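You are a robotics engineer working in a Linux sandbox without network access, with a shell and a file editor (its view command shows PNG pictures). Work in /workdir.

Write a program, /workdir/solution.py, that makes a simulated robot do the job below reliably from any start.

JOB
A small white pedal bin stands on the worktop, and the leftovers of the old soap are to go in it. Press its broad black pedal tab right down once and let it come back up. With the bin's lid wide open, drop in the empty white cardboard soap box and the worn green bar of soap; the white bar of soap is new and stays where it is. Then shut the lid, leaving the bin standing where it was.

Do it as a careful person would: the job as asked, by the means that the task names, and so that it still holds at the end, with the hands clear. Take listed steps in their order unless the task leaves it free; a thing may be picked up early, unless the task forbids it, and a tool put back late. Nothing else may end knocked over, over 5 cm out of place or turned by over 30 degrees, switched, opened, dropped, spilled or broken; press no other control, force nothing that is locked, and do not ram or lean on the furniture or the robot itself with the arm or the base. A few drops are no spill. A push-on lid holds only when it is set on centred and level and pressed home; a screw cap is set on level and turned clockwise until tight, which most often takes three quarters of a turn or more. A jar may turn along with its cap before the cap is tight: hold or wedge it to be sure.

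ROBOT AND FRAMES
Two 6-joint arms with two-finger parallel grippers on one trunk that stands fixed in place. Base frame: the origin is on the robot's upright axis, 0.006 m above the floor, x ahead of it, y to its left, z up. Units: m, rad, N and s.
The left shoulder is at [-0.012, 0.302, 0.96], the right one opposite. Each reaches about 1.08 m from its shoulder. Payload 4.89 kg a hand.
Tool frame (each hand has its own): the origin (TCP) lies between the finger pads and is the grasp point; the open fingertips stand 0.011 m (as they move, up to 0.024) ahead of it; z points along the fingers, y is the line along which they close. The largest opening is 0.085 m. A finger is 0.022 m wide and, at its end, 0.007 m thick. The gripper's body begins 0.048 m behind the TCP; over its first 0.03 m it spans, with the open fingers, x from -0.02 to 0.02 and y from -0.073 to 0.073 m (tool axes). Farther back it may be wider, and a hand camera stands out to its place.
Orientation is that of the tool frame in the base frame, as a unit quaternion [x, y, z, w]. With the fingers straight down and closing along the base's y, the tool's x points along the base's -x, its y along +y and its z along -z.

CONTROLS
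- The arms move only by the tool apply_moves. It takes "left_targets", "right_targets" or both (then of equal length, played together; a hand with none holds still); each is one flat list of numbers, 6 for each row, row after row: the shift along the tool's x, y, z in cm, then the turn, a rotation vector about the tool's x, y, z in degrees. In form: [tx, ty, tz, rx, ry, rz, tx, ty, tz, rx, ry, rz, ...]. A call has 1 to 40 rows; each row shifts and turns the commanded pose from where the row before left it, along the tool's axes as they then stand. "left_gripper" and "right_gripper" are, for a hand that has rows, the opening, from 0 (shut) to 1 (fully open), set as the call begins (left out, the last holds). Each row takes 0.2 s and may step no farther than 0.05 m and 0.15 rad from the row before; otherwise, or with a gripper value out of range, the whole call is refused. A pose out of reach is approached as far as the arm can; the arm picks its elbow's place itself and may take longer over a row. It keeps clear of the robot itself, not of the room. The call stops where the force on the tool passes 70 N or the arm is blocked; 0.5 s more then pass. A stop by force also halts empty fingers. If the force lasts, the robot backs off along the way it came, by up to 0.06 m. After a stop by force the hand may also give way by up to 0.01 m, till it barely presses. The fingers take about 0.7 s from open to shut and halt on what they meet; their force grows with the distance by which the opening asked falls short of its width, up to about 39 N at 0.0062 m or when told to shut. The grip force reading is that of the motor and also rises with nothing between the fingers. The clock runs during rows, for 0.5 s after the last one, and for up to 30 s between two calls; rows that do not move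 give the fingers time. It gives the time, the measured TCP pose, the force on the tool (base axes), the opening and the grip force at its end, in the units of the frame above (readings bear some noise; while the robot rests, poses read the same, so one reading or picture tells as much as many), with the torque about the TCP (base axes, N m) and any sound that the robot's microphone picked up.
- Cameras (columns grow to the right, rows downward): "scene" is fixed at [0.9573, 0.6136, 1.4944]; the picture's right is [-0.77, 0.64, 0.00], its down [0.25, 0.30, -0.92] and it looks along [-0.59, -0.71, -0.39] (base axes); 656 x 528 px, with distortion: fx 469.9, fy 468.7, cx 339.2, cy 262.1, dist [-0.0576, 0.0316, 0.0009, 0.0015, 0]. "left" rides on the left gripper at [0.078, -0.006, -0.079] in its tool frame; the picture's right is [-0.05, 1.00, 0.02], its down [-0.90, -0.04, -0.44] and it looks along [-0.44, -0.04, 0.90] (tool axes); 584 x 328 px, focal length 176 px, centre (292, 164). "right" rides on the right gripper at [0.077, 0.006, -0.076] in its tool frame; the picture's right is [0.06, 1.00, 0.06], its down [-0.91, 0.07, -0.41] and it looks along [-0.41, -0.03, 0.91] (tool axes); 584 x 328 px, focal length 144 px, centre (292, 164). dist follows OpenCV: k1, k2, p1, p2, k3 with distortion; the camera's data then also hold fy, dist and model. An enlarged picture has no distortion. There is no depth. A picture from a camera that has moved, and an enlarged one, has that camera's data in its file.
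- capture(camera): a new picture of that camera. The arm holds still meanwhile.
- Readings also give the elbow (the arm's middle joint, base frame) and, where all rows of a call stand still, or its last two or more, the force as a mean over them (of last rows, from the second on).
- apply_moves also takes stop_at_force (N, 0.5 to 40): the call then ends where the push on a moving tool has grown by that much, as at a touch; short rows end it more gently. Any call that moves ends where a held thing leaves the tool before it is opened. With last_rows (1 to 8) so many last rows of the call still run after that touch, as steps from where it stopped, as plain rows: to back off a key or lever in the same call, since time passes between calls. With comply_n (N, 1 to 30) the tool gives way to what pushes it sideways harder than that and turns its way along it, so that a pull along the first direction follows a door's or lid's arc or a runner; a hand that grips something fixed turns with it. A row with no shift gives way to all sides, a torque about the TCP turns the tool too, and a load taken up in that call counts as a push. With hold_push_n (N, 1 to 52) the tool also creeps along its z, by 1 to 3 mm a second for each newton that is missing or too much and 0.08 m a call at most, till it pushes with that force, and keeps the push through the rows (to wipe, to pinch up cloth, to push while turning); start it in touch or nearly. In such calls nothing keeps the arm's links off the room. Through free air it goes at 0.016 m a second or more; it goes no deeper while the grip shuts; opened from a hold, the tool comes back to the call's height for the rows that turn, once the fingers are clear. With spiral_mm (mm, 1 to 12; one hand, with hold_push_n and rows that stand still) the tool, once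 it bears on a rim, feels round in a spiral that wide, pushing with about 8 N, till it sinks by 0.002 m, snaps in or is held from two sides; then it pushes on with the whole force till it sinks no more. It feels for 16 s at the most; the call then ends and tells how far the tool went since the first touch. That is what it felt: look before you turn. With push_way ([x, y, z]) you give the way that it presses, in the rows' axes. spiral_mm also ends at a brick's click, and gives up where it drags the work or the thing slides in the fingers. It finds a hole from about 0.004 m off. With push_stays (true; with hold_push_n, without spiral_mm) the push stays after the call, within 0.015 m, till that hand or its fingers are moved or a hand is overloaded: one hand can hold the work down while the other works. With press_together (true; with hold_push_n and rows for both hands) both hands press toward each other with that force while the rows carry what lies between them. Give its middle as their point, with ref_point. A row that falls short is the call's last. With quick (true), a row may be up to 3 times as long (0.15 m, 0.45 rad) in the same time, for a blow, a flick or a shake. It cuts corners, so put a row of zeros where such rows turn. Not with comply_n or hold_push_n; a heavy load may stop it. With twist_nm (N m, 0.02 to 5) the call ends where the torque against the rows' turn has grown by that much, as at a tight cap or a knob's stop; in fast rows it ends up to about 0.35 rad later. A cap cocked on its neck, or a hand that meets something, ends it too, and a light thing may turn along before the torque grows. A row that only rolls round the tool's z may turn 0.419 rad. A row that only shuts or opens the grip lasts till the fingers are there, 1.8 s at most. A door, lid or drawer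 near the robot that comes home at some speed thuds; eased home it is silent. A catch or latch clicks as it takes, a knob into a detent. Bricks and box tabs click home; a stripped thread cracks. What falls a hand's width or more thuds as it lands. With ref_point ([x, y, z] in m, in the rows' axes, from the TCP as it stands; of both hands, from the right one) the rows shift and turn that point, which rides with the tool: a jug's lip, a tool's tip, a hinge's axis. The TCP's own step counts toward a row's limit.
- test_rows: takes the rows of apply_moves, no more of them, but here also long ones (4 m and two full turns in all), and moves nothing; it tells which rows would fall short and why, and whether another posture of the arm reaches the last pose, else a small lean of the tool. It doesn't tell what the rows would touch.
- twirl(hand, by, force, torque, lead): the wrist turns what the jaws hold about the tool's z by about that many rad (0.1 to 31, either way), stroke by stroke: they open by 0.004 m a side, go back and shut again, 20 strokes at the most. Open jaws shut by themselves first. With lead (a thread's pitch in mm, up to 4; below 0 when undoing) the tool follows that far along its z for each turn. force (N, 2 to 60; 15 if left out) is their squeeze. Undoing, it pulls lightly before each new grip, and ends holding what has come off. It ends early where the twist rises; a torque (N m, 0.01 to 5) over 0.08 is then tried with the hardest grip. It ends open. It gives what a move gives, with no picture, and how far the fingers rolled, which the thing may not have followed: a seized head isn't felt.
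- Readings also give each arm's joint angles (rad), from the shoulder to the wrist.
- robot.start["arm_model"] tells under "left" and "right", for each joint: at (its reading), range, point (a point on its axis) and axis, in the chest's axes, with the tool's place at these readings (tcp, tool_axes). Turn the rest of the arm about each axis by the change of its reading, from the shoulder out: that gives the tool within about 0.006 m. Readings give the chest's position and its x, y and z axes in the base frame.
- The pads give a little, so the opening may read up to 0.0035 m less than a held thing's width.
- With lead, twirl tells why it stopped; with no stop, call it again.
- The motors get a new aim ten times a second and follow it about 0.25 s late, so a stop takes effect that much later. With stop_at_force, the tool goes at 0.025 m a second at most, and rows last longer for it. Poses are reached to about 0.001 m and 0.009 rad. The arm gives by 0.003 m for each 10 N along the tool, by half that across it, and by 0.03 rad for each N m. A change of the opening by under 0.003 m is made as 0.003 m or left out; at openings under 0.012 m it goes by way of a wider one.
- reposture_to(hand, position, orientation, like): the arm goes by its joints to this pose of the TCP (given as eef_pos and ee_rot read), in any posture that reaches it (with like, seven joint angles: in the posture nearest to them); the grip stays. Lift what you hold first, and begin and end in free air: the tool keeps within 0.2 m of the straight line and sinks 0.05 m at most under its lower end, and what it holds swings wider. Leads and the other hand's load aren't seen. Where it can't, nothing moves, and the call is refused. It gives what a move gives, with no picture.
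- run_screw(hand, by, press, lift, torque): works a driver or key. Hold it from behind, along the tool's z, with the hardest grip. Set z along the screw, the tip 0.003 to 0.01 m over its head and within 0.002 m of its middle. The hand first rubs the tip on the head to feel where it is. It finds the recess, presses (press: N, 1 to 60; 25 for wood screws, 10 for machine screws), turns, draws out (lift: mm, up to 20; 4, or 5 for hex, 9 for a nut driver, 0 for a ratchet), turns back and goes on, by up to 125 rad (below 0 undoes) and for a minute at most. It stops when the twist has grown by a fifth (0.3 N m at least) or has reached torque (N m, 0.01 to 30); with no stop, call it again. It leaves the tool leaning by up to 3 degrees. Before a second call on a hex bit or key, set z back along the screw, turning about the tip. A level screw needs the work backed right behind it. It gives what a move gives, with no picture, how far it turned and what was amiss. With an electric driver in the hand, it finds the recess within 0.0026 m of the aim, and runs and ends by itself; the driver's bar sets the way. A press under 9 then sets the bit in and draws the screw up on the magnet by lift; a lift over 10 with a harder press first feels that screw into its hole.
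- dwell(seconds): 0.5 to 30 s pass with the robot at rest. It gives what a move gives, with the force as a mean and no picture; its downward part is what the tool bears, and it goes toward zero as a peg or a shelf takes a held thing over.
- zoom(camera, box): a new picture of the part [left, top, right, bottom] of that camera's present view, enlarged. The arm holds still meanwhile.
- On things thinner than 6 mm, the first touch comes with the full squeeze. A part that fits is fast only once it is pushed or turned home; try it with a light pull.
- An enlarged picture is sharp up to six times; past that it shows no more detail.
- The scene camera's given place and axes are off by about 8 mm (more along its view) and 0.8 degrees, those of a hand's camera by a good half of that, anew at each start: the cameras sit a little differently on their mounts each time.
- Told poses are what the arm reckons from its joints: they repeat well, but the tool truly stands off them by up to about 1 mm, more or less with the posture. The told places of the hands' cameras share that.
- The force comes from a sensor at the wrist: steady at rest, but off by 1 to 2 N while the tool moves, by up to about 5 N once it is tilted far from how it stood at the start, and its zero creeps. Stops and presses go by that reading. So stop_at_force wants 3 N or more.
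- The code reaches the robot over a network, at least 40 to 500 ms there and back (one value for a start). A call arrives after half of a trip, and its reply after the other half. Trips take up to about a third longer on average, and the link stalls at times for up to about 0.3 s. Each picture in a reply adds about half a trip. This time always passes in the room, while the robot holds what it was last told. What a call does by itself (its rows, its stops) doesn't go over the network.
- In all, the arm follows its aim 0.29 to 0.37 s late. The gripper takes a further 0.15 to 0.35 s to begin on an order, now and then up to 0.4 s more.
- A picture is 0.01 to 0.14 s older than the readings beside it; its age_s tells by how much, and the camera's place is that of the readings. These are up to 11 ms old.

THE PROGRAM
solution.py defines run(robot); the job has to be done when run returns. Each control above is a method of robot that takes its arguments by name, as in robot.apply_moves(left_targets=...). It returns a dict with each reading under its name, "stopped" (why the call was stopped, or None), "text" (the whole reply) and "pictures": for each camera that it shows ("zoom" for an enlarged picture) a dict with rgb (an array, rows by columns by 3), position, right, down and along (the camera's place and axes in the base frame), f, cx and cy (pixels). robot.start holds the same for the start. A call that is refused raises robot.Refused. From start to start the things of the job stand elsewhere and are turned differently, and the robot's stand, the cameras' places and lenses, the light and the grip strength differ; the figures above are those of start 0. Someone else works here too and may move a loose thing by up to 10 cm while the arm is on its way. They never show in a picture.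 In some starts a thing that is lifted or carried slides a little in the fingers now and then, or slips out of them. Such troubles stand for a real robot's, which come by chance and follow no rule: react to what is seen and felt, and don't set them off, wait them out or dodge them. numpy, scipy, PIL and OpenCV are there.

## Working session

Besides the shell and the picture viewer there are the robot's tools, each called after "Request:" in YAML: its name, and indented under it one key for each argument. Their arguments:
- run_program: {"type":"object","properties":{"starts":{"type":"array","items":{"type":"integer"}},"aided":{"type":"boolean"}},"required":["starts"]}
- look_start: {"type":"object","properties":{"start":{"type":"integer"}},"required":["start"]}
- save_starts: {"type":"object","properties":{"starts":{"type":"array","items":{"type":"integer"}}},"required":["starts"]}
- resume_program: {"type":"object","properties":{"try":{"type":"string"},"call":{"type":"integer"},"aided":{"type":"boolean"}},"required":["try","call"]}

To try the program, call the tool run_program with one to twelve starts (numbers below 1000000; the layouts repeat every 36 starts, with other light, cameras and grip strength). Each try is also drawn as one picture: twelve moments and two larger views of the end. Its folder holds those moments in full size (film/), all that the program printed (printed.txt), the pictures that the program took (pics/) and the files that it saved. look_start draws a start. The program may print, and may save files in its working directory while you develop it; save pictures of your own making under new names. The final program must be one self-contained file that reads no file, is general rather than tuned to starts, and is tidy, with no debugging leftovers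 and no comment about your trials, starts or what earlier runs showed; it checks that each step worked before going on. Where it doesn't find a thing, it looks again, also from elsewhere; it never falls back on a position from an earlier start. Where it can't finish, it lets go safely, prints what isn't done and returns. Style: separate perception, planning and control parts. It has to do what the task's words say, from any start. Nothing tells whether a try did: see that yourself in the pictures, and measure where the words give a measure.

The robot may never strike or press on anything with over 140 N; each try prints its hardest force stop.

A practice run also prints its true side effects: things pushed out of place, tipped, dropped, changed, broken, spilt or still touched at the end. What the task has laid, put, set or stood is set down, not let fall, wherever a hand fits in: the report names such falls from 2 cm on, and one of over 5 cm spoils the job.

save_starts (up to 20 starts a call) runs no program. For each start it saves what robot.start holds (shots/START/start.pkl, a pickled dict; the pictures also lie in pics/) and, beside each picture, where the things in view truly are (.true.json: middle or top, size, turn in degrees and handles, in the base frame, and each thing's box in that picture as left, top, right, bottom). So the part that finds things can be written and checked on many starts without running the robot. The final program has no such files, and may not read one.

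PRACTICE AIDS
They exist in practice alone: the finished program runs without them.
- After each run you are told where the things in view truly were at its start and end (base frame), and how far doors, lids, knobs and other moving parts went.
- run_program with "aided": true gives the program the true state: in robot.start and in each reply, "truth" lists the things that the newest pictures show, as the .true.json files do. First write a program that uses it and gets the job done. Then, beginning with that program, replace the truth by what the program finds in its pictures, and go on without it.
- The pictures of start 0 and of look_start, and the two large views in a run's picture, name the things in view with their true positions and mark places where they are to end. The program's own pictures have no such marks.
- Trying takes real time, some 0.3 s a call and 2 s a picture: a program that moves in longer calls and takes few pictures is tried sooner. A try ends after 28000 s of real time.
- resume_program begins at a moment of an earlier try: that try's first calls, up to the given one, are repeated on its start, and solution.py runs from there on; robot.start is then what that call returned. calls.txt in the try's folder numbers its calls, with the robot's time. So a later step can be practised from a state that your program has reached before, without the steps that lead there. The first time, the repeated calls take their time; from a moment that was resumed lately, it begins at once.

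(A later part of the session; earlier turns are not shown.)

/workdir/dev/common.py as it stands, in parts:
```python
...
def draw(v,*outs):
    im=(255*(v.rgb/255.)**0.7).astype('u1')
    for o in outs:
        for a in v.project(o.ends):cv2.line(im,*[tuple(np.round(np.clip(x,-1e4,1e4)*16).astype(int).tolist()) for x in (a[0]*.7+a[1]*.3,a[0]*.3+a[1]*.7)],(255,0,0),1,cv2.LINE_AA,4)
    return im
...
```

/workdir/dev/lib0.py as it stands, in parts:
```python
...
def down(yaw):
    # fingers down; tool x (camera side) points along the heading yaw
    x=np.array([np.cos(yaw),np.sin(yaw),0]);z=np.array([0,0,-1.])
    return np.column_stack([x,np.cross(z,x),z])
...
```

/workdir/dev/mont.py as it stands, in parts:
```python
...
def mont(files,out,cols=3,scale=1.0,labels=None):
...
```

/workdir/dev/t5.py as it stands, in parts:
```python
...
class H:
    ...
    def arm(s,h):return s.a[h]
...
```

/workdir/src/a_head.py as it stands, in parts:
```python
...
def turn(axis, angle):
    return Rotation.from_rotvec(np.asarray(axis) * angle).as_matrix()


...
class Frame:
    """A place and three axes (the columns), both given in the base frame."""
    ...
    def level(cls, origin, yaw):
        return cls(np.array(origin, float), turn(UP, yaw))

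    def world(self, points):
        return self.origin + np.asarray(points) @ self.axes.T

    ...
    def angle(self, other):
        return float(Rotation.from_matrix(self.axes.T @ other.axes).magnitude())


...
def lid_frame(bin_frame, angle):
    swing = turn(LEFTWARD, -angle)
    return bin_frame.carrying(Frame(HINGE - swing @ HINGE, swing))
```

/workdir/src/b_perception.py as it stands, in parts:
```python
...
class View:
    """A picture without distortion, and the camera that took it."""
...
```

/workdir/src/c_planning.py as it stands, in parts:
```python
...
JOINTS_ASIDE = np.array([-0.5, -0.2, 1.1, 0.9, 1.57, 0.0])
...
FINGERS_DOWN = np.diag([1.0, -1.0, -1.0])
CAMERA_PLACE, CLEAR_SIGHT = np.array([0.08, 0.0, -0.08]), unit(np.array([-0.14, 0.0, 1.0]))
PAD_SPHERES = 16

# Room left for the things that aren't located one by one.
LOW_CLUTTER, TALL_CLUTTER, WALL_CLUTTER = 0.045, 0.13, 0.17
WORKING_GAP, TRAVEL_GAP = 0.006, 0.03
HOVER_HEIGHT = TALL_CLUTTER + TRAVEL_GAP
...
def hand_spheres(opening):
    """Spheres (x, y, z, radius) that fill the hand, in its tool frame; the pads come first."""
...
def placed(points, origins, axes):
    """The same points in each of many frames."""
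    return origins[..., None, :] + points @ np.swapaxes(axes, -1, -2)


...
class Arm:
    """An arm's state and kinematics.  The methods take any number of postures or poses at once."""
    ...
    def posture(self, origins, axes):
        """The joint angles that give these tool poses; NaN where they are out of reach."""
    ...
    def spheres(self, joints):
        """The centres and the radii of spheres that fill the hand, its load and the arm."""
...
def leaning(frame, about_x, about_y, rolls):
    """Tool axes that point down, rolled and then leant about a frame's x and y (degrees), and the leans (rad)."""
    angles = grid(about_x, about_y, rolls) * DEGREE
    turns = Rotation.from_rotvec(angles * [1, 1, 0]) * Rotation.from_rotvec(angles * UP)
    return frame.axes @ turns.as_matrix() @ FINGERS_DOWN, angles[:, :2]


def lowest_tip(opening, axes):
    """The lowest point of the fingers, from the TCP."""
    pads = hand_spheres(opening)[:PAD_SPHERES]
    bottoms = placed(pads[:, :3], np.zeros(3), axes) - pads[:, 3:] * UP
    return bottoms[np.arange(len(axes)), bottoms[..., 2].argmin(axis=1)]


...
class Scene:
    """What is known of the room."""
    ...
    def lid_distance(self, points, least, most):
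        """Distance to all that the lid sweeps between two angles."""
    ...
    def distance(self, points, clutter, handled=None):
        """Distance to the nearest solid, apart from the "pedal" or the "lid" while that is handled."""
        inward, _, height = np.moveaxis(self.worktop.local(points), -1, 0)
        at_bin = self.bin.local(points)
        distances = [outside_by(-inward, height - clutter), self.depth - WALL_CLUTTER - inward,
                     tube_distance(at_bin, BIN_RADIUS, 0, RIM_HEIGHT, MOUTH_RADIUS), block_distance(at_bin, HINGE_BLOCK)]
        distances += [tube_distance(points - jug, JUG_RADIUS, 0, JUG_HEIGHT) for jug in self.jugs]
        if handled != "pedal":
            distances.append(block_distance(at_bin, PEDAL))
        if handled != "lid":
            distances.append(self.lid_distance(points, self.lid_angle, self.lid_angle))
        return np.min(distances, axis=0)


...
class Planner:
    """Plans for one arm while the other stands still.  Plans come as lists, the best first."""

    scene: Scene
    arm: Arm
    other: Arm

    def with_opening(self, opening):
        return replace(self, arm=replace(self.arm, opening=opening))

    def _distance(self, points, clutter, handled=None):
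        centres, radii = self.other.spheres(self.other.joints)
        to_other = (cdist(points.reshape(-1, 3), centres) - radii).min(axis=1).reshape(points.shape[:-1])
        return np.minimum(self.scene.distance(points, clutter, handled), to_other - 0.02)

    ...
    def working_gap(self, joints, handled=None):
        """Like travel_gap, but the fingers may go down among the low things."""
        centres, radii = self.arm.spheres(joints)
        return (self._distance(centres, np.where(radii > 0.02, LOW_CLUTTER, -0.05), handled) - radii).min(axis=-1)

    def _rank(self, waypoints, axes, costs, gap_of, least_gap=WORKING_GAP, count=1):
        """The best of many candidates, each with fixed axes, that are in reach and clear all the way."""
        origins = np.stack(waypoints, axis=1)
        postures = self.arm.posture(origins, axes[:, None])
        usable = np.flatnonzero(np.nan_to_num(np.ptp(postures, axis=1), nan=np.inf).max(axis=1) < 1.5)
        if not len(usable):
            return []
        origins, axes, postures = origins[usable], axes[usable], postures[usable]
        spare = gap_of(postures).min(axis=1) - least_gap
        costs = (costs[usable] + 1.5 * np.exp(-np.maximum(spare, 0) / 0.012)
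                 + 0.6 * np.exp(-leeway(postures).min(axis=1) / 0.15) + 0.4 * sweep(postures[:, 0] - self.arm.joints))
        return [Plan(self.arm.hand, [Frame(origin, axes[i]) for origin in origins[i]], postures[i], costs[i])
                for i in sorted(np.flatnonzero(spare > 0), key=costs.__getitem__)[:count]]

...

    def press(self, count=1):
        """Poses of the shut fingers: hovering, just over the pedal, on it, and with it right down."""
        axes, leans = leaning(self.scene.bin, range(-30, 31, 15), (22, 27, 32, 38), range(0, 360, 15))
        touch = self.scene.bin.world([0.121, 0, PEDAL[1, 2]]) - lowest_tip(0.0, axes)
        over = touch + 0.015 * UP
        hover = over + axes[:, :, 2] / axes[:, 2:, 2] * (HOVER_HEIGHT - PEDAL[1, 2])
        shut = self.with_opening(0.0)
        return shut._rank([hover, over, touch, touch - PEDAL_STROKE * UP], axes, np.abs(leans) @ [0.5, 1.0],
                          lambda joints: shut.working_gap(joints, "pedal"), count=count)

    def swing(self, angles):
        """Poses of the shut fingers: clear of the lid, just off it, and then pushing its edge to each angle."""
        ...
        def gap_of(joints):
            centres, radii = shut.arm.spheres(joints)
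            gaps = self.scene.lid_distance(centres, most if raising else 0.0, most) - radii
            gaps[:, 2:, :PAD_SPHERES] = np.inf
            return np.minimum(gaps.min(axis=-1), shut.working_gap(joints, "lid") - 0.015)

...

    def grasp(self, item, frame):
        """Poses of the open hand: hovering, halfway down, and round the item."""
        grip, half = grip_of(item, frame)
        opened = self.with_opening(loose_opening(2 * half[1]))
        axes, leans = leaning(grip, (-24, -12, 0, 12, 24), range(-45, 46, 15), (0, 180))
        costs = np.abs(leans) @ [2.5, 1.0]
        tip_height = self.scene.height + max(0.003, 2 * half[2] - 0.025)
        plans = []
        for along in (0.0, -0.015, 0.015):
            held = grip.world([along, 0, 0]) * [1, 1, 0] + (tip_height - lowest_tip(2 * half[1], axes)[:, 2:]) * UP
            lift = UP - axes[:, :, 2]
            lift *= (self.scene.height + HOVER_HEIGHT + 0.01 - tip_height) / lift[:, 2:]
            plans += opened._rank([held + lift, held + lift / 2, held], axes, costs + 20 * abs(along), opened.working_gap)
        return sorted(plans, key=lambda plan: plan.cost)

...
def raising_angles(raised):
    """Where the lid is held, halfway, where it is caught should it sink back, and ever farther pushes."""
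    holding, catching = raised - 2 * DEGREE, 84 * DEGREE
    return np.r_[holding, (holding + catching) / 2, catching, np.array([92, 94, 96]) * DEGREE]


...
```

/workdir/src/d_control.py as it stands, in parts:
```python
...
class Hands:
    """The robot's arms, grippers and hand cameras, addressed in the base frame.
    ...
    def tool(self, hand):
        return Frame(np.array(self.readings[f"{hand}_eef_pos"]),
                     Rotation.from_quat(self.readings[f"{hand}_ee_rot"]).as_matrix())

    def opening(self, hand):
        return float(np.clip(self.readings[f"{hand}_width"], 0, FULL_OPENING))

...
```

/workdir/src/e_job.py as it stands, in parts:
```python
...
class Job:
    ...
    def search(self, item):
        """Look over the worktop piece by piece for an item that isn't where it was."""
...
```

```bash
cd /workdir && python3 - <<'E'
s=open('/workdir/src/c_planning.py').read()
s=s.replace('''        if handled != "lid":
            distances.append(self.lid_distance(points, self.lid_angle, self.lid_angle))''','''        if handled != "lid":
            lid_reach = LID_ON_PEDAL + 0.1 if handled == "pedal" else self.lid_angle
            distances.append(self.lid_distance(points, self.lid_angle, lid_reach))''')
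s=s.replace('''        return (self._distance(centres, np.where(radii > 0.02, LOW_CLUTTER, -0.05), handled) - radii).min(axis=-1)''',
'''        fingers = radii < 0.02
        gaps = self._distance(centres, np.where(fingers, -0.05, LOW_CLUTTER), handled) - radii
        return (gaps * np.where(fingers, 2, 1)).min(axis=-1)''')
s=s.replace('"""Like travel_gap, but the fingers may go down among the low things."""','"""Like travel_gap, but the fingers need only half the room, and may go down among the low things."""')
open('/workdir/src/c_planning.py','w').write(s)
E
cat > dev/t6.py <<'E'
from common import *
def arm_at(h,p):
    a=Arm(h,np.zeros(6),0.085,NO_LOAD);return replace(a,joints=a.posture(np.multiply(p,[1,SIDE[h],1]),turn(UP,np.pi)@FINGERS_DOWN))
for x,y,yw in [(.59,-.08,33),(.65,.09,3),(.70,-.13,-6),(.49,.04,78),(.63,-.15,-91),(.69,.05,-68)]:
    sc=Scene(Frame.level([.37,0,.84],0),.75,Frame.level([x,y,.84],yw*DEGREE))
    for h in HANDS:
        A=arm_at(h,SURVEY_PLACES[0]);O=arm_at(OTHER[h],SURVEY_PLACES[0]);pl=Planner(sc,A,replace(O,joints=JOINTS_ASIDE))
        P=pl.press(1000);free=Planner(replace(sc,lid_angle=LID_ON_PEDAL),O,replace(A,joints=JOINTS_ASIDE)).swing(raising_angles(LID_ON_PEDAL))
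        print(x,y,yw,h,len(P),P and (round(P[0].cost,1),P[0].poses[0].axes[:,2].round(2)),'free swing',free and (round(free[0].cost,1),free[0].poses[0].axes[:,2].round(2)))
E
python3 dev/t6.py
```

```text
0.59 -0.08 33 left 82 (np.float64(1.2), array([-0.03, -0.6 , -0.8 ])) free swing []
0.59 -0.08 33 right 0 [] free swing (np.float64(1.7), array([-0.47, -0.79, -0.39]))
0.65 0.09 3 left 0 [] free swing []
0.65 0.09 3 right 0 [] free swing []
0.7 -0.13 -6 left 0 [] free swing []
0.7 -0.13 -6 right 0 [] free swing []
0.49 0.04 78 left 212 (np.float64(1.0), array([-0.11, -0.52, -0.85])) free swing []
0.49 0.04 78 right 0 [] free swing (np.float64(1.2), array([-0.18, -0.85, -0.5 ]))
0.63 -0.15 -91 left 0 [] free swing (np.float64(1.2), array([ 0.02,  0.87, -0.5 ]))
0.63 -0.15 -91 right 212 (np.float64(1.0), array([ 0.01,  0.53, -0.85])) free swing []
0.69 0.05 -68 left 0 [] free swing (np.float64(1.4), array([-0.12,  0.87, -0.47]))
0.69 0.05 -68 right 125 (np.float64(1.1), array([-0.2 ,  0.49, -0.85])) free swing []
```

```bash
cd /workdir && cat > dev/t6.py <<'E'
from common import *
import common
def arm_at(h,p):
    a=Arm(h,np.zeros(6),0.085,NO_LOAD);return replace(a,joints=a.posture(np.multiply(p,[1,SIDE[h],1]),turn(UP,np.pi)@FINGERS_DOWN))
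old=common.leaning
def wide(frame,ax,ay,r):
    global LE
    if tuple(ay)==(22,27,32,38):ax,ay=range(-70,71,10),(10,15,20,25,30,35,40,50)
    a,LE=old(frame,ax,ay,r);return a,LE
common.leaning=wide
def rank(self,waypoints,axes,costs,gap_of,least_gap=0,count=1):
    o=np.stack(waypoints,1);P=self.arm.posture(o,axes[:,None]);u=np.flatnonzero(np.nan_to_num(np.ptp(P,axis=1),nan=np.inf).max(axis=1)<1.5)
    if not len(u):print('   unreachable');return []
    G=gap_of(P[u]);g=G.min(1);seen=set()
    for i in np.argsort(-g):
        k=tuple(np.degrees(LE[u[i]]).round())
        if k in seen:continue
        seen.add(k);print('   lean',np.array(k),'gap',(G[i]*1000).round().astype(int),'q',P[u[i],-1].round(1))
        if len(seen)>2:break
Planner._rank=rank
for x,y,yw in [(.65,.09,3),(.70,-.13,-6),(.53,0,0)]:
    sc=Scene(Frame.level([.37,0,.84],0),.75,Frame.level([x,y,.84],yw*DEGREE))
    for h in HANDS:
        A=arm_at(h,SURVEY_PLACES[0]);O=arm_at(OTHER[h],SURVEY_PLACES[0]);pl=Planner(sc,A,replace(O,joints=JOINTS_ASIDE))
        print(x,y,yw,h,'press');pl.press();print('  swing');pl.swing(raising_angles(LID_ON_PEDAL))
E
python3 dev/t6.py; python3 - <<'E'
import json,os
for s in range(20):
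    T={}
    for c in ['scene','left','right']:
        for t in json.load(open(f'/workdir/shots/{s}/pics/000_{c}.true.json'))['things']:T.setdefault(t['name'],t)
    b=T['pedal bin'];print(s,b['centre'][:2],int((b['yaw']-90+180)%360-180),end=' | ')
E
```

```text
0.65 0.09 3 left press
   lean [-30.  15.] gap [17 17 17 17] q [0.1 0.8 1.1 1.7 1.  2.7]
   lean [-40.  15.] gap [16 24 24 24] q [0.  0.8 1.1 1.7 0.9 2.6]
   lean [-50.  10.] gap [37 17 17 13] q [-0.   0.8  1.3  1.9  0.7  2.6]
  swing
   lean [-75.  30.] gap [55 11  2  2  2  4  4  4] q [-0.1  0.3  1.2  0.3  0.4 -2.4]
   lean [-60.  30.] gap [52 19 -1  3  5  7  8  8] q [-0.   0.3  1.1  0.6  0.6  2.7]
   lean [-30.  15.] gap [40 -4 -5 -6 -4 -3 -2 -1] q [ 0.1  0.2  1.1  1.1  1.  -2. ]
0.65 0.09 3 right press
   lean [50. 10.] gap [18 17 17 13] q [0.2 1.  1.  2.  0.7 2.8]
   lean [40. 10.] gap [24 10 10 10] q [0.3 1.  0.9 1.9 0.9 2.8]
   lean [30. 10.] gap [29  8  8  8] q [0.3 1.  0.7 1.7 1.  2.9]
  swing
   lean [45. 15.] gap [40 -6 -6 -5 -5 -5 -4 -4] q [0.3 0.3 1.  1.3 0.7 1.8]
   lean [60. 15.] gap [42 -5 -7 -6 -6 -4 -3 -3] q [ 0.3  0.3  1.3  1.5  0.5 -0.9]
   lean [ 30. -15.] gap [13 -7 -7 -7 -8 -5 -4 -3] q [0.5 0.2 1.3 1.9 1.2 1.6]
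0.7 -0.13 -6 left press
   unreachable
  swing
   lean [-30. -15.] gap [13 -7 -7 -7 -8 -5 -4 -3] q [0.5 0.3 1.1 1.9 1.2 1.5]
   lean [  0. -30.] gap [ 5 -8 -7 -8 -8 -9 -8 -7] q [0.7 0.5 0.9 1.8 1.9 0.5]
   lean [-30. -30.] gap [-4 -9 -9 -9 -8 -8 -8 -8] q [ 0.5  0.3  1.3  2.3  1.3 -0. ]
0.7 -0.13 -6 right press
   lean [50. 10.] gap [40 10 10  7] q [-0.1  0.9  1.2  1.8  0.7 -0.6]
   lean [50. 15.] gap [ 5 16 16 11] q [-0.1  0.9  1.   1.7  0.7 -0.6]
   lean [40. 10.] gap [33  3  3  3] q [-0.   0.9  1.1  1.8  0.9 -0.5]
  swing
   lean [75. 30.] gap [55 11  2  2  2  4  4  4] q [-0.1  0.4  1.1  0.3  0.4 -2.4]
   lean [45. 15.] gap [40 -6 -6 -5 -5 -5 -4 -4] q [-0.   0.2  1.2  1.1  0.8  1.5]
   lean [60. 15.] gap [42 -5 -7 -6 -6 -4 -3 -3] q [-0.1  0.2  1.3  1.   0.5 -1.3]
0.53 0 0 left press
   lean [-30.  25.] gap [73 31 31 28] q [ 0.2  0.8  1.2  1.6  1.  -0.7]
   lean [-30.  30.] gap [39 32 32 25] q [0.2 0.8 1.1 1.5 1.  2.2]
   lean [-40.  15.] gap [110  24  24  24] q [0.2 0.7 1.5 2.  0.8 2.7]
  swing
   lean [-75.  75.] gap [63 20 19 19 19 18 17 16] q [ 0.2  0.6  1.1 -0.4  0.6  0.9]
   lean [-75.  60.] gap [71 20 15 17 16 14 14 14] q [ 0.2  0.5  1.2 -0.2  0.5 -1.6]
   lean [-60.  45.] gap [62 20  8 11 12 14 13 13] q [ 0.2  0.3  1.2  0.4  0.5 -0.5]
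0.53 0 0 right press
   lean [30. 25.] gap [73 33 33 28] q [0.2 0.8 1.2 1.6 1.  2.5]
   lean [30. 30.] gap [39 32 32 25] q [0.2 0.8 1.1 1.5 1.  2.2]
   lean [40. 15.] gap [110  24  24  24] q [0.2 0.7 1.5 2.  0.8 2.7]
  swing
   lean [75. 75.] gap [63 20 19 19 19 18 17 16] q [ 0.2  0.6  1.1 -0.4  0.6  0.9]
   lean [75. 60.] gap [71 20 15 17 16 14 14 14] q [ 0.2  0.5  1.2 -0.2  0.5  1.5]
   lean [60. 45.] gap [62 20  8 11 12 14 13 13] q [ 0.2  0.3  1.2  0.4  0.5 -0.5]
0 [0.494, -0.108] 35 | 1 [0.471, -0.09] 171 | 2 [0.582, 0.038] -129 | 3 [0.536, -0.127] -12 | 4 [0.666, 0.07] -161 | 5 [0.69, 0.052] 136 | 6 [0.482, 0.056] 103 | 7 [0.443, -0.158] 80 | 8 [0.566, -0.064] -80 | 9 [0.659, 0.027] 74 | 10 [0.503, 0.021] 175 | 11 [0.475, -0.039] -127 | 12 [0.566, -0.064] -156 | 13 [0.672, 0.046] -22 | 14 [0.642, 0.02] 20 | 15 [0.53, 0.076] -101 | 16 [0.536, -0.128] 167 | 17 [0.571, 0.042] -152 | 18 [0.54, 0.033] -148 | 19 [0.658, 0.097] -110 | 
```

```bash
cd /workdir && python3 - <<'E'
s=open('/workdir/src/c_planning.py').read()
a=s.index('    def press(self');b=s.index('    def grasp(self')
s=s[:a]+'''    def press(self):
        """Poses of the shut fingers: hovering, just over the pedal, and with it right down."""
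        shut = self.with_opening(0.0)
        axes, leans = leaning(self.scene.bin, range(-50, 51, 10), range(10, 41, 5), range(0, 360, 15))
        touch = self.scene.bin.world([0.123, 0, PEDAL[1, 2]] - 0.012 * leans[:, :1] * LEFTWARD) - lowest_tip(0.0, axes)
        over = touch + 0.015 * UP
        hover = over + axes[:, :, 2] / axes[:, 2:, 2] * (HOVER_HEIGHT - PEDAL[1, 2])
        return shut._rank([hover, over, touch - PEDAL_STROKE * UP], axes, np.abs(leans) @ [0.7, 1.0],
                          lambda joints: shut.working_gap(joints, "pedal"))

    def swing(self, angles):
        """Poses of the shut fingers: clear of the lid, just off it, and then pushing its edge to each angle."""
        shut, raising = self.with_opening(0.0), angles[-1] > angles[0]
        axes, leans = leaning(self.scene.bin, range(-75, 76, 15), range(-75, 76, 15), range(0, 360, 30))
        pads = hand_spheres(0.0)[:PAD_SPHERES]

        def away(angle):
            return lid_frame(self.scene.bin, angle).axes[:, 2] * (-1 if raising else 1)

        def touching(spot, angle):
            origins = lid_frame(self.scene.bin, angle).world(spot) + 0.04 * away(angle) - pads[0, 2] * axes[:, :, 2]
            for _ in range(2):
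                gaps = self.scene.lid_distance(placed(pads[:, :3], origins, axes), angle, angle) - pads[:, 3]
                origins = origins - gaps.min(axis=1)[:, None] * away(angle)
            return origins

        def gap_of(joints):
            centres, radii = shut.arm.spheres(joints)
            most = np.r_[angles[0], angles[0], angles][:, None]
            gaps = self.scene.lid_distance(centres, most if raising else 0.0, most) - radii
            gaps[:, 2:, :PAD_SPHERES] = np.inf
            return np.minimum((gaps * np.where(radii < 0.02, 2, 1)).min(axis=-1), shut.working_gap(joints, "lid"))

        plans = []
        for spot in LID_EDGE_SPOTS:
            pushes = [touching(spot, angle) for angle in angles]
            off = pushes[0] + 0.02 * away(angles[0])
            clear = off + 0.02 * away(angles[0]) - 0.05 * axes[:, :, 2]
            plans += shut._rank([clear, off, *pushes], axes, 0.2 * np.linalg.norm(leans, axis=1) - 6 * spot[0], gap_of)
        return plans

'''+s[b:]
s=s.replace("PAD_SPHERES = 16\n","PAD_SPHERES = 16\nLID_EDGE_SPOTS = [(x, y, LID_BOTTOM) for x, y in ((0.096, 0), (0.06, 0.052), (0.06, -0.052), (0.036, 0.072), (0.036, -0.072))]\n")
s=s.replace("least_gap=WORKING_GAP, count=1)","least_gap=WORKING_GAP)").replace("[:count]]","[:1]]").replace("return sorted(plans, key=lambda plan: plan.cost)","return plans")
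s=s.replace("Plans come as lists, the best first.","Plans come as lists, which are empty if nothing works.")
open('/workdir/src/c_planning.py','w').write(s)
E
export OMP_NUM_THREADS=1 OPENBLAS_NUM_THREADS=1 && (python3 dev/t5.py 0 40 > /tmp/a.txt & python3 dev/t5.py 1 40 > /tmp/b.txt; wait); sed -n 4,16p /tmp/a.txt; echo; grep -h FAIL /tmp/a.txt /tmp/b.txt
```

```text
0.65 -0.06 -131 press r 25 c1.2 swing 47 c0.3 grasp 0 c0.6 drop 21 h0.011 grasp 0 c0.5 drop 0 h-0.002 shut l 42 c-0.0  t10 5=2:1.8 7=2:0.8
0.59 -0.08   33 press l 36 c1.8 swing 45 c0.4 grasp 0 c0.5 drop 21 h0.011 grasp 0 c0.8 drop 15 h0.017 shut r 21 c0.0  t7 
0.69 -0.10  135 press l 25 c1.1 swing 47 c0.3 grasp 0 c0.5 drop 30 h0.008 grasp 0 c0.6 drop 0 h-0.002 shut r 34 c0.1  t7 
0.52 -0.11 -147 press l 27 c1.3 FAIL the right arm finds no free way t6 
0.55 0.02 -108 press r 25 c1.2 swing 47 c0.2 grasp 0 c0.5 drop 21 h0.011 grasp 0 c0.5 drop 0 h-0.002 shut l 34 c-0.0  t9 5=1:1.7 6=2:0.9 7=2:0.8
0.64 -0.05   43 press l 36 c1.8 swing 45 c0.4 grasp 0 c0.3 drop 21 h0.011 grasp 0 c0.6 drop 21 h0.017 shut r 21 c0.0  t7 
0.60 0.04   76 press l 25 c1.4 swing 34 c0.3 grasp 0 c0.7 drop 21 h0.011 grasp 0 c0.5 drop 0 h0.068 shut r 34 c-0.1  t8 
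0.66 0.09  116 press l 25 c1.4 swing 47 c0.2 grasp 0 c0.5 drop 30 h0.008 grasp 0 c0.5 drop 15 h-0.003 shut r 42 c-0.1  t7 11=2:0.7
0.68 -0.16   83 press l 25 c1.3 swing 47 c0.3 grasp 0 c0.4 drop 21 h0.011 grasp 0 c0.8 drop 15 h0.017 shut r 15 c-0.0  t8 
0.54 0.07 -155 press l 25 c1.2 swing 47 c0.1 grasp 0 c0.6 drop 21 h0.011 grasp 0 c0.5 drop 0 h-0.002 shut l 34 c0.1  t8 4=1:1.6 7=2:0.7
0.57 -0.13  -76 press r 25 c1.8 swing 30 c0.7 grasp 0 c0.6 drop 0 h0.065 grasp 0 c0.6 drop 0 h-0.002 shut l 34 c-0.1  t7 
0.59 0.00  125 press l 25 c1.2 swing 47 c0.4 grasp 0 c0.6 drop 21 h0.011 grasp 0 c0.8 drop 0 h-0.002 shut r 42 c-0.0  t8 
0.52 -0.06 -151 press l 32 c1.3 swing 47 c0.2 grasp 0 c0.5 drop 21 h0.011 grasp 0 c0.7 drop 0 h-0.002 shut l 34 c0.1  t8 7=2:0.8

0.52 -0.11 -147 press l 27 c1.3 FAIL the right arm finds no free way t6 
```

```bash
cd /workdir && cat > dev/shim.py <<'E'


# ---- DEV SHIM ----
import pickle, sys, time, copy
_T={};_LOG=[];_J=[None];_F=open('trace.txt','w')
def _p(*a):print(*a,file=_F,flush=True)
def _truth(r):
    for t in r.get('truth') or []:
        n=t['name']
        if n=='bar of soap' and t.get('size',[0])[0]>0.083:n='white soap'
        _T[n]=t
def _stack():
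    f=sys._getframe(2);o=[]
    while f and f.f_code.co_name not in('persist','run'):
        if f.f_code.co_name[0] not in '_<':o.append(f.f_code.co_name)
        f=f.f_back
    return '<'.join(o[:3])
class _R:
    def __init__(s,r):s._r=r;s.start=r.start;s.Refused=r.Refused;_truth(r.start)
    def __getattr__(s,n):
        def f(**k):
            r=getattr(s._r,n)(**k);_truth(r)
            if n=='apply_moves':
                h='left' if 'left_targets' in k else 'right'
                _p('%.1f'%r['time_s'],h[0],_stack(),len(k[h+'_targets'])//6,r[h+'_eef_pos'],'F',r[h+'_contact_force'],'w',r[h+'_width'],r[h+'_finger_force'],r['stopped'] or '',r.get('heard') or '')
            return r
        return f
_view=Hands.view
def view(self,hand,*a,**k):
    v=_view(self,hand,*a,**k);_LOG.append(dict(view=v,tag=_stack(),hand=hand,truth=copy.deepcopy(_T),scene=_J[0].scene,tool=self.tool(hand),opening=self.opening(hand)));return v
Hands.view=view
_init=Job.__init__
def _i(self,robot):_J[0]=self;_init(self,robot)
Job.__init__=_i
_ml=measure_lid
def measure_lid(v,f):
    a=_ml(v,f);_p('   LID',a and round(a/DEGREE,1),'true',_T.get('pedal bin lid',{}).get('now'),'pedal',_T.get('pedal',{}).get('now'),'binerr',_T.get('pedal bin') and np.round((f.origin-[*_T['pedal bin']['centre'][:2],_T['pedal bin']['foot_top_z'][0]])*1000,1));return a
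_ab=area_in_bin
def area_in_bin(*a):
    r=_ab(*a);_p('   AREA',round(r*1e4,1));return r
_run=run
def _plain(o):
    if isinstance(o,(View,Scene,Frame)):return {'cls':type(o).__name__,**{k:(v.astype('u1') if k=='usable' else _plain(v)) for k,v in vars(o).items() if k in('rgb','eye','axes','focal','centre','usable') or not isinstance(o,View)}}
    return o
def run(robot):
    try:_run(_R(robot))
    finally:
        pickle.dump([{k:_plain(v) for k,v in e.items()} for e in _LOG],open('views.pkl','wb'));print('cpu',round(time.process_time()),'pics',len(_LOG))
E
cat > dev/build.sh <<'E'
cd /workdir; cat src/[a-e]_*.py > solution.py; [ "$1" = final ] || cat dev/shim.py >> solution.py; python3 -m py_compile solution.py && wc -l solution.py
E
bash dev/build.sh
```

```text
1448 solution.py
```

Request:
run_program:
  starts: [7]
  aided: true

```text
start 7: the program ran to its end; ended at 466 s after 206 calls; force stops 0; side effects: none; picture: runs/008_start7/film.png
truly, at the start (base frame, m): pedal middle [0.464, -0.04, 0.873], turned to -0.0 degrees (shut 0.0, open 6.0); pedal bin lid middle [0.443, -0.157, 1.077], turned to -0.0 degrees (shut 0.0, open 94.0); empty soap box middle [0.498, 0.086, 0.857], turned 102.0 degrees; pedal bin middle [0.443, -0.158, 0.946], turned 170.0 degrees; bar of soap middle [0.462, -0.418, 0.845], turned 49.0 degrees
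truly, at the end (base frame, m): pedal middle [0.464, -0.04, 0.873], turned to -0.0 degrees (shut 0.0, open 6.0); pedal bin lid middle [0.423, -0.272, 1.158], turned to 94.0 degrees (shut 0.0, open 94.0); empty soap box middle [0.464, -0.14, 0.881], turned -46.0 degrees; pedal bin middle [0.443, -0.158, 0.946], turned 170.0 degrees; bar of soap middle [0.434, -0.203, 0.869], turned -10.0 degrees; lid middle [1.017, 0.323, 1.035], turned -58.0 degrees; conditioner bottle flip lid middle [1.034, 0.442, 1.034], turned to -0.0 degrees (shut 0.0, open 150.0); toothbrush middle [0.718, 0.433, 0.842], turned 159.0 degrees; spray bottle trigger middle [0.982, 0.63, 1.059], turned to -0.0 degrees (shut 0.0, open 20.0); toothbrush middle [0.703, 0.309, 0.842], turned 146.0 degrees; lid middle [0.841, 0.217, 0.882], turned -145.0 degrees; bar of soap middle [0.681, 0.222, 0.848], turned -113.0 degrees; face cloth middle [0.754, 0.586, 0.837], its own corners [[0.862, 0.469, 0.84], [0.873, 0.686, 0.837], [0.653, 0.698, 0.837], [0.643, 0.48, 0.837]], 100% lying open; comb middle [0.891, 0.391, 0.836], turned 95.0 degrees; body butter jar middle [0.841, 0.217, 0.859], turned -145.0 degrees; conditioner bottle middle [1.034, 0.442, 0.931], turned -101.0 degrees
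truly, parts that move: pedal turns from 0 (shut) to 6 (open) degrees: -0 at the start, -0 to 6.5 on the way, -0 at the end; pedal bin lid turns from 0 (shut) to 94 (open) degrees: -0 at the start, -0 to 94 on the way, 94 at the end; left wash counter cupboard door turns from 0 (shut) to 94 (open) degrees: 0 at the start, 0 to 0 on the way, 0 at the end; top right wash counter drawer slides from 0 (shut) to 605 (open) mm: 0 at the start, 0 to 0 on the way, 0 at the end; second right wash counter drawer slides from 0 (shut) to 605 (open) mm: -0 at the start, -0 to -0 on the way, -0 at the end; soap pump slides from 0 (shut) to 13 (open) mm: -0 at the start, -0 to -0 on the way, -0 at the end; conditioner bottle flip lid turns from 0 (shut) to 150 (open) degrees: -0 at the start, -0 to -0 on the way, -0 at the end; spray bottle trigger turns from 0 (shut) to 20 (open) degrees: -0 at the start, -0 to -0 on the way, -0 at the end
Trying again, as the green soap isn't in the bin.
Trying again, as the green soap is nowhere to be seen.
Trying again, as the green soap is nowhere to be seen.
Trying again, as the green soap is nowhere to be seen.
Stopping, as the green soap is nowhere to be seen. Not done: drop the green soap in, shut the lid.
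cpu 22 pics 62
```

```bash
cd /workdir && ls runs/008_start7; head -78 runs/008_start7/trace.txt | cut -c1-170
cat >> dev/common.py <<'E'
def _obj(o):
    if isinstance(o,dict) and 'cls' in o:
        d={k:_obj(v) for k,v in o.items() if k!='cls'}
        if o['cls']=='View':
            v=View(dict(rgb=d['rgb'],position=d['eye'],right=d['axes'][:,0],down=d['axes'][:,1],along=d['axes'][:,2],f=d['focal'],cx=d['centre'][0]+.5,cy=d['centre'][1]+.5));v.usable=d['usable'].astype('f4');return v
        C=globals()[o['cls']];return C(**{k:v for k,v in d.items() if k in C.__dataclass_fields__})
    return o
def load(d,pat=''):
    import re
    return [dict({k:_obj(v) for k,v in e.items()},i=i,run=d[5:]) for i,e in enumerate(pickle.load(open(d+'/views.pkl','rb'))) if re.search(pat,e['tag'])]
E
cat > dev/v.py <<'E'
# v.py pattern cols scale slice rundirs
from common import *
E=[e for d in sys.argv[5:] for e in eval('load(d,sys.argv[1])[%s]'%sys.argv[4])]
def im(v):
    a=draw(v);a[(v.usable==0)&(cv2.dilate(v.usable,np.ones((3,3)))>0)]=(255,0,255);return a
mont([im(e['view']) for e in E],'dev/m1.png',int(sys.argv[2]),float(sys.argv[3]),['%s %d %s'%(e['run'],e['i'],e['tag'][:30]) for e in E])
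E
python3 dev/v.py '' 4 0.72 6:22 runs/008_start7
```

```text
calls.txt
film
film.png
pics
printed.txt
solution.py
trace.txt
views.pkl
2.5 l move<survey 8 [0.4796, 0.3303, 1.3403] F [-0.3, -1.3, 1.1] w 0.0853 0.0  
4.5 r move<survey 3 [0.4798, -0.3306, 1.3394] F [0.5, 0.0, 1.2] w 0.0853 0.1  
16.8 r travel<go_to<look_from 11 [0.4203, -0.5561, 1.3873] F [1.9, -1.0, 2.6] w 0.0853 0.1  
19.7 l set_opening<reach_for_pedal 6 [0.4799, 0.3301, 1.34] F [0.1, -1.1, 0.6] w 0.0 29.6  
23.2 l travel<go_to<reach_for_pedal 13 [0.4745, 0.018, 1.0323] F [0.5, 1.0, -0.6] w 0.0 30.2  
26.6 r travel<go_to<look_from 12 [0.2758, -0.2156, 1.404] F [1.5, -2.9, 4.1] w 0.0853 0.0  
33.2 l move<feel<reach_for_pedal 26 [0.4657, -0.0349, 0.9174] F [0.3, 0.7, 0.5] w 0.0 30.4  
41.0 l move<press_to_stop<open_lid 32 [0.4658, -0.0347, 0.8911] F [-2.4, 1.1, 12.8] w 0.0 29.8  
42.3 l move<shift<press_to_stop 2 [0.4658, -0.0349, 0.8889] F [-2.2, 0.9, 11.7] w 0.0 30.2  click
43.6 l move<shift<press_to_stop 2 [0.4656, -0.0351, 0.8871] F [-1.7, 0.9, 10.8] w 0.0 29.4  
44.9 l move<shift<press_to_stop 2 [0.4657, -0.0349, 0.8853] F [-1.4, 0.6, 9.6] w 0.0 30.1  
46.2 l move<shift<press_to_stop 2 [0.4657, -0.0352, 0.8831] F [-1.0, 0.2, 8.3] w 0.0 29.8  
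47.6 l move<shift<press_to_stop 2 [0.4658, -0.0353, 0.8813] F [-0.3, 0.1, 9.1] w 0.0 30.0  
48.9 l move<shift<press_to_stop 2 [0.4658, -0.0353, 0.8812] F [-0.9, 0.6, 11.5] w 0.0 30.1  
   LID 67.5 true 68.2 pedal 6.5 binerr [-1.  -1.4  1.1]
52.5 r set_opening<open_lid 6 [0.2749, -0.2155, 1.4043] F [1.4, -2.8, 4.5] w 0.0 33.6  
61.1 r travel<go_to<open_lid 27 [0.4403, -0.0818, 1.2627] F [-1.8, 0.4, 1.1] w 0.0 32.8  
65.4 r move<feel<open_lid 17 [0.4385, -0.1519, 1.2467] F [-1.4, 0.6, 0.3] w 0.0 32.9  
67.9 l move<open_lid 8 [0.4655, -0.0349, 0.9118] F [0.0, 0.2, -1.0] w 0.0 30.1  
70.0 l move<open_lid 6 [0.475, 0.0175, 1.0322] F [0.8, -0.8, -1.2] w 0.0 29.8  
75.0 l travel<go_to<look_from 19 [0.1712, 0.0273, 1.3399] F [1.5, -0.1, -1.5] w 0.0 30.0  
79.9 r move<feel<open_lid 20 [0.424, -0.2384, 1.2675] F [-2.2, 0.1, 0.2] w 0.0 33.3  
83.7 r move<open_lid 6 [0.4285, -0.2123, 1.2661] F [-2.1, -0.4, 0.9] w 0.0 33.3  
   LID 93.0 true 92.3 pedal -0.0 binerr [-1.  -1.4  1.1]
88.7 r move<open_lid 7 [0.4401, -0.0801, 1.2625] F [-1.9, -0.4, 0.6] w 0.0 32.9  
94.3 r travel<go_to<look_from 23 [0.4188, -0.5569, 1.3885] F [2.4, -0.7, 3.6] w 0.0 33.1  
97.7 l set_opening<hover_over<pick_up 6 [0.1712, 0.0269, 1.3398] F [1.1, -0.2, -1.7] w 0.0853 0.1  
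101.9 l travel<go_to<hover_over 16 [0.4997, 0.0709, 1.0239] F [-0.7, -1.4, 1.2] w 0.0853 0.1  
103.5 l move<pick_up<throw_away 1 [0.5018, 0.0715, 1.0241] F [-0.2, -0.6, 1.4] w 0.0853 0.0  
111.3 l move<feel<pick_up 34 [0.502, 0.0713, 0.8609] F [-0.5, -1.3, 1.2] w 0.0853 0.1  
113.8 l set_opening<pick_up<throw_away 6 [0.5019, 0.0713, 0.861] F [-0.2, -1.2, 4.2] w 0.0612 9.3  
116.1 l move<carry_to_bin<throw_away 7 [0.5004, 0.0702, 1.0231] F [-0.2, -1.2, 0.2] w 0.0607 9.3  
125.2 l travel<go_to<carry_to_bin 39 [0.435, -0.1469, 1.1347] F [0.3, -0.4, -0.4] w 0.0607 9.5  
129.1 l move<feel<carry_to_bin 13 [0.4355, -0.1483, 1.0697] F [0.6, -0.5, 0.5] w 0.0607 9.1  
131.6 l set_opening<release<carry_to_bin 6 [0.4355, -0.1483, 1.0697] F [0.4, -0.8, 0.6] w 0.0853 0.0  thud
133.2 l move<carry_to_bin<throw_away 3 [0.4351, -0.1481, 1.1349] F [-0.4, -0.8, -1.2] w 0.0853 0.1  
137.0 l travel<go_to<look_from 14 [0.5122, -0.1446, 1.1869] F [0.1, -1.0, -0.3] w 0.0853 0.1  
   AREA 221.8
141.6 l travel<go_to<look_from 16 [0.457, 0.2161, 1.4138] F [1.2, 0.8, -0.4] w 0.0853 0.0  
144.5 r set_opening<hover_over<pick_up 6 [0.4187, -0.5569, 1.3885] F [2.4, -1.3, 3.8] w 0.0775 0.0  
147.9 r travel<go_to<hover_over 12 [0.4638, -0.4191, 1.0259] F [0.1, 0.4, 0.9] w 0.0775 0.1  
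149.4 r move<pick_up<throw_away 1 [0.4629, -0.4173, 1.0253] F [0.6, 0.2, 1.2] w 0.0775 0.0  
157.1 r move<feel<pick_up 34 [0.4637, -0.417, 0.8591] F [0.7, 0.7, 0.9] w 0.0775 0.1  
160.0 r set_opening<pick_up<throw_away 6 [0.4635, -0.417, 0.8593] F [0.5, 0.7, 0.7] w 0.0493 9.5  
162.4 r move<carry_to_bin<throw_away 7 [0.4634, -0.4165, 1.0258] F [0.1, 0.5, -0.3] w 0.0493 9.5  
172.0 r travel<go_to<carry_to_bin 39 [0.4413, -0.1591, 1.1439] F [0.8, 0.1, -0.2] w 0.0493 9.7  
175.2 r move<feel<carry_to_bin 9 [0.4423, -0.1598, 1.1035] F [0.0, 0.6, 0.0] w 0.0493 9.6  
177.9 r set_opening<release<carry_to_bin 6 [0.4423, -0.1598, 1.1035] F [-0.1, 0.6, 1.1] w 0.0775 0.0  thud
179.3 r move<carry_to_bin<throw_away 2 [0.4418, -0.1605, 1.1433] F [-0.1, 0.0, 0.0] w 0.0775 0.1  
183.5 r travel<go_to<look_from 16 [0.4282, -0.0896, 1.1876] F [-0.5, -0.1, 1.0] w 0.0775 0.0  
   AREA 0.3
185.2 l travel<go_to<look_from 2 [0.4562, 0.2168, 1.4138] F [0.7, 0.2, -0.7] w 0.0853 0.1  
192.5 r travel<go_to<hover_over 29 [0.4644, -0.4158, 1.0244] F [0.3, 0.1, 1.1] w 0.0775 0.0  
194.3 l travel<go_to<look_from 2 [0.4554, 0.2175, 1.4148] F [1.7, 0.0, -0.5] w 0.0853 0.1  
196.8 r set_opening<search<hover_over 6 [0.4645, -0.4159, 1.0246] F [0.2, 0.2, 1.0] w 0.0853 0.1  
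199.2 r travel<go_to<search 7 [0.5143, -0.5289, 1.2069] F [-0.8, 0.7, -0.5] w 0.0853 0.0  
201.0 l travel<go_to<look_from 2 [0.4564, 0.2171, 1.4149] F [0.4, 0.8, -0.7] w 0.0853 0.0  
205.2 r travel<go_to<search 16 [0.4967, -0.4645, 1.1633] F [1.3, -1.2, 2.5] w 0.0853 0.2  
206.9 l travel<go_to<look_from 2 [0.4565, 0.2171, 1.4148] F [0.9, 0.4, -0.5] w 0.0853 0.0  
210.1 r travel<go_to<search 11 [0.6621, -0.6251, 1.207] F [-0.4, -0.5, 1.5] w 0.0853 0.1  
211.9 l travel<go_to<look_from 2 [0.456, 0.216, 1.4146] F [1.3, 1.4, -0.6] w 0.0853 0.1  
214.5 r travel<go_to<search 8 [0.6757, -0.3654, 1.2061] F [-0.6, -0.2, 1.1] w 0.0853 0.0  
216.3 l travel<go_to<look_from 2 [0.456, 0.2169, 1.4139] F [1.1, 0.5, 0.0] w 0.0853 0.1  
219.5 r travel<go_to<search 11 [0.5067, -0.0162, 1.2095] F [0.2, 0.0, 0.9] w 0.0853 0.0  
221.9 l travel<go_to<look_from 5 [0.3504, 0.2242, 1.3979] F [0.8, -0.2, -0.5] w 0.0853 0.1  
224.9 r travel<go_to<search 10 [0.6899, -0.1062, 1.207] F [0.1, -0.7, 1.2] w 0.0853 0.1  
231.5 r travel<go_to<look_from 26 [0.4193, -0.5562, 1.3878] F [1.8, -0.6, 3.3] w 0.0853 0.1  
234.9 l travel<go_to<search 12 [0.5546, 0.25, 1.2066] F [0.0, -1.2, -0.2] w 0.0853 0.0  
236.7 r travel<go_to<look_from 2 [0.4193, -0.5565, 1.3889] F [1.9, -0.9, 3.6] w 0.0853 0.0  
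240.4 l travel<go_to<search 14 [0.7095, 0.2926, 1.2082] F [-0.6, -1.5, 0.6] w 0.0853 0.1  
242.2 r travel<go_to<look_from 2 [0.42, -0.5558, 1.39] F [1.5, -1.3, 2.8] w 0.0853 0.0  
247.8 l travel<go_to<search 23 [0.5667, 0.472, 1.2074] F [-0.2, -1.6, 1.7] w 0.0853 0.1  
249.6 r travel<go_to<look_from 2 [0.4194, -0.5564, 1.39] F [1.8, -0.5, 2.7] w 0.0853 0.0  
253.4 l travel<go_to<search 14 [0.7165, 0.4136, 1.2065] F [-0.9, -1.5, -0.1] w 0.0853 0.1  
257.4 l travel<go_to<look_from 13 [0.4574, 0.2165, 1.4147] F [1.7, 0.6, -0.8] w 0.0853 0.3  
259.7 r set_opening<hover_over<pick_up 6 [0.4196, -0.5568, 1.3895] F [1.9, -0.9, 3.5] w 0.0772 0.0  
263.1 r travel<go_to<hover_over 12 [0.4637, -0.4146, 1.0262] F [0.2, 0.5, 1.0] w 0.0772 0.2  
264.8 l travel<go_to<look_from 2 [0.4562, 0.2166, 1.4147] F [1.8, 0.1, 0.2] w 0.0853 0.1  
```

View /workdir/dev/m1.png

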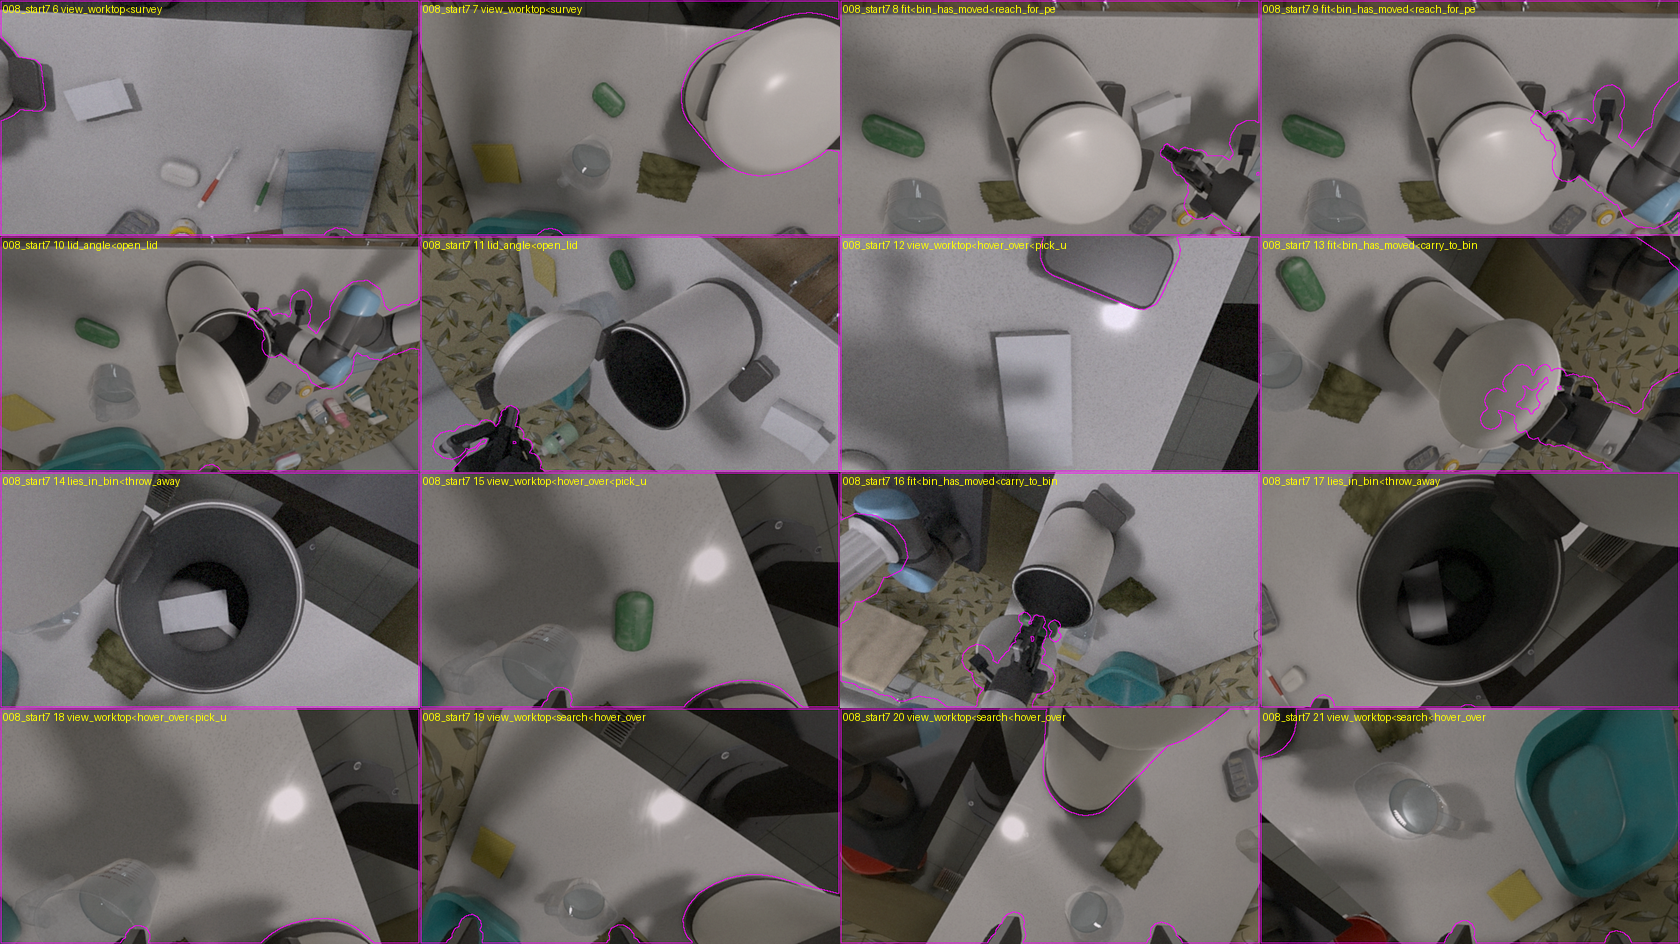

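```bash
cd /workdir && cat > /tmp/q.py <<'E'
import sys;sys.path.insert(0,'dev')
from common import *
E=load('runs/008_start7','lies_in');ims=[]
for e in E:
    v=e['view'];b=cv2.GaussianBlur(v.rgb.astype('f4'),(0,0),2.5);ims+=[v.rgb,np.clip(b*8,0,255).astype('u1')]
print(b[140,288],b[200,290],b[180,230],b[100,330])
mont(ims,'dev/m1.png',4,.75)
E
python3 /tmp/q.py
```

```text
[2.8742414 4.192724  2.4786468] [2.005876  2.054537  2.2015123] [17.85996  17.519064 16.375828] [4.2972035 5.822197  3.867828 ]
```

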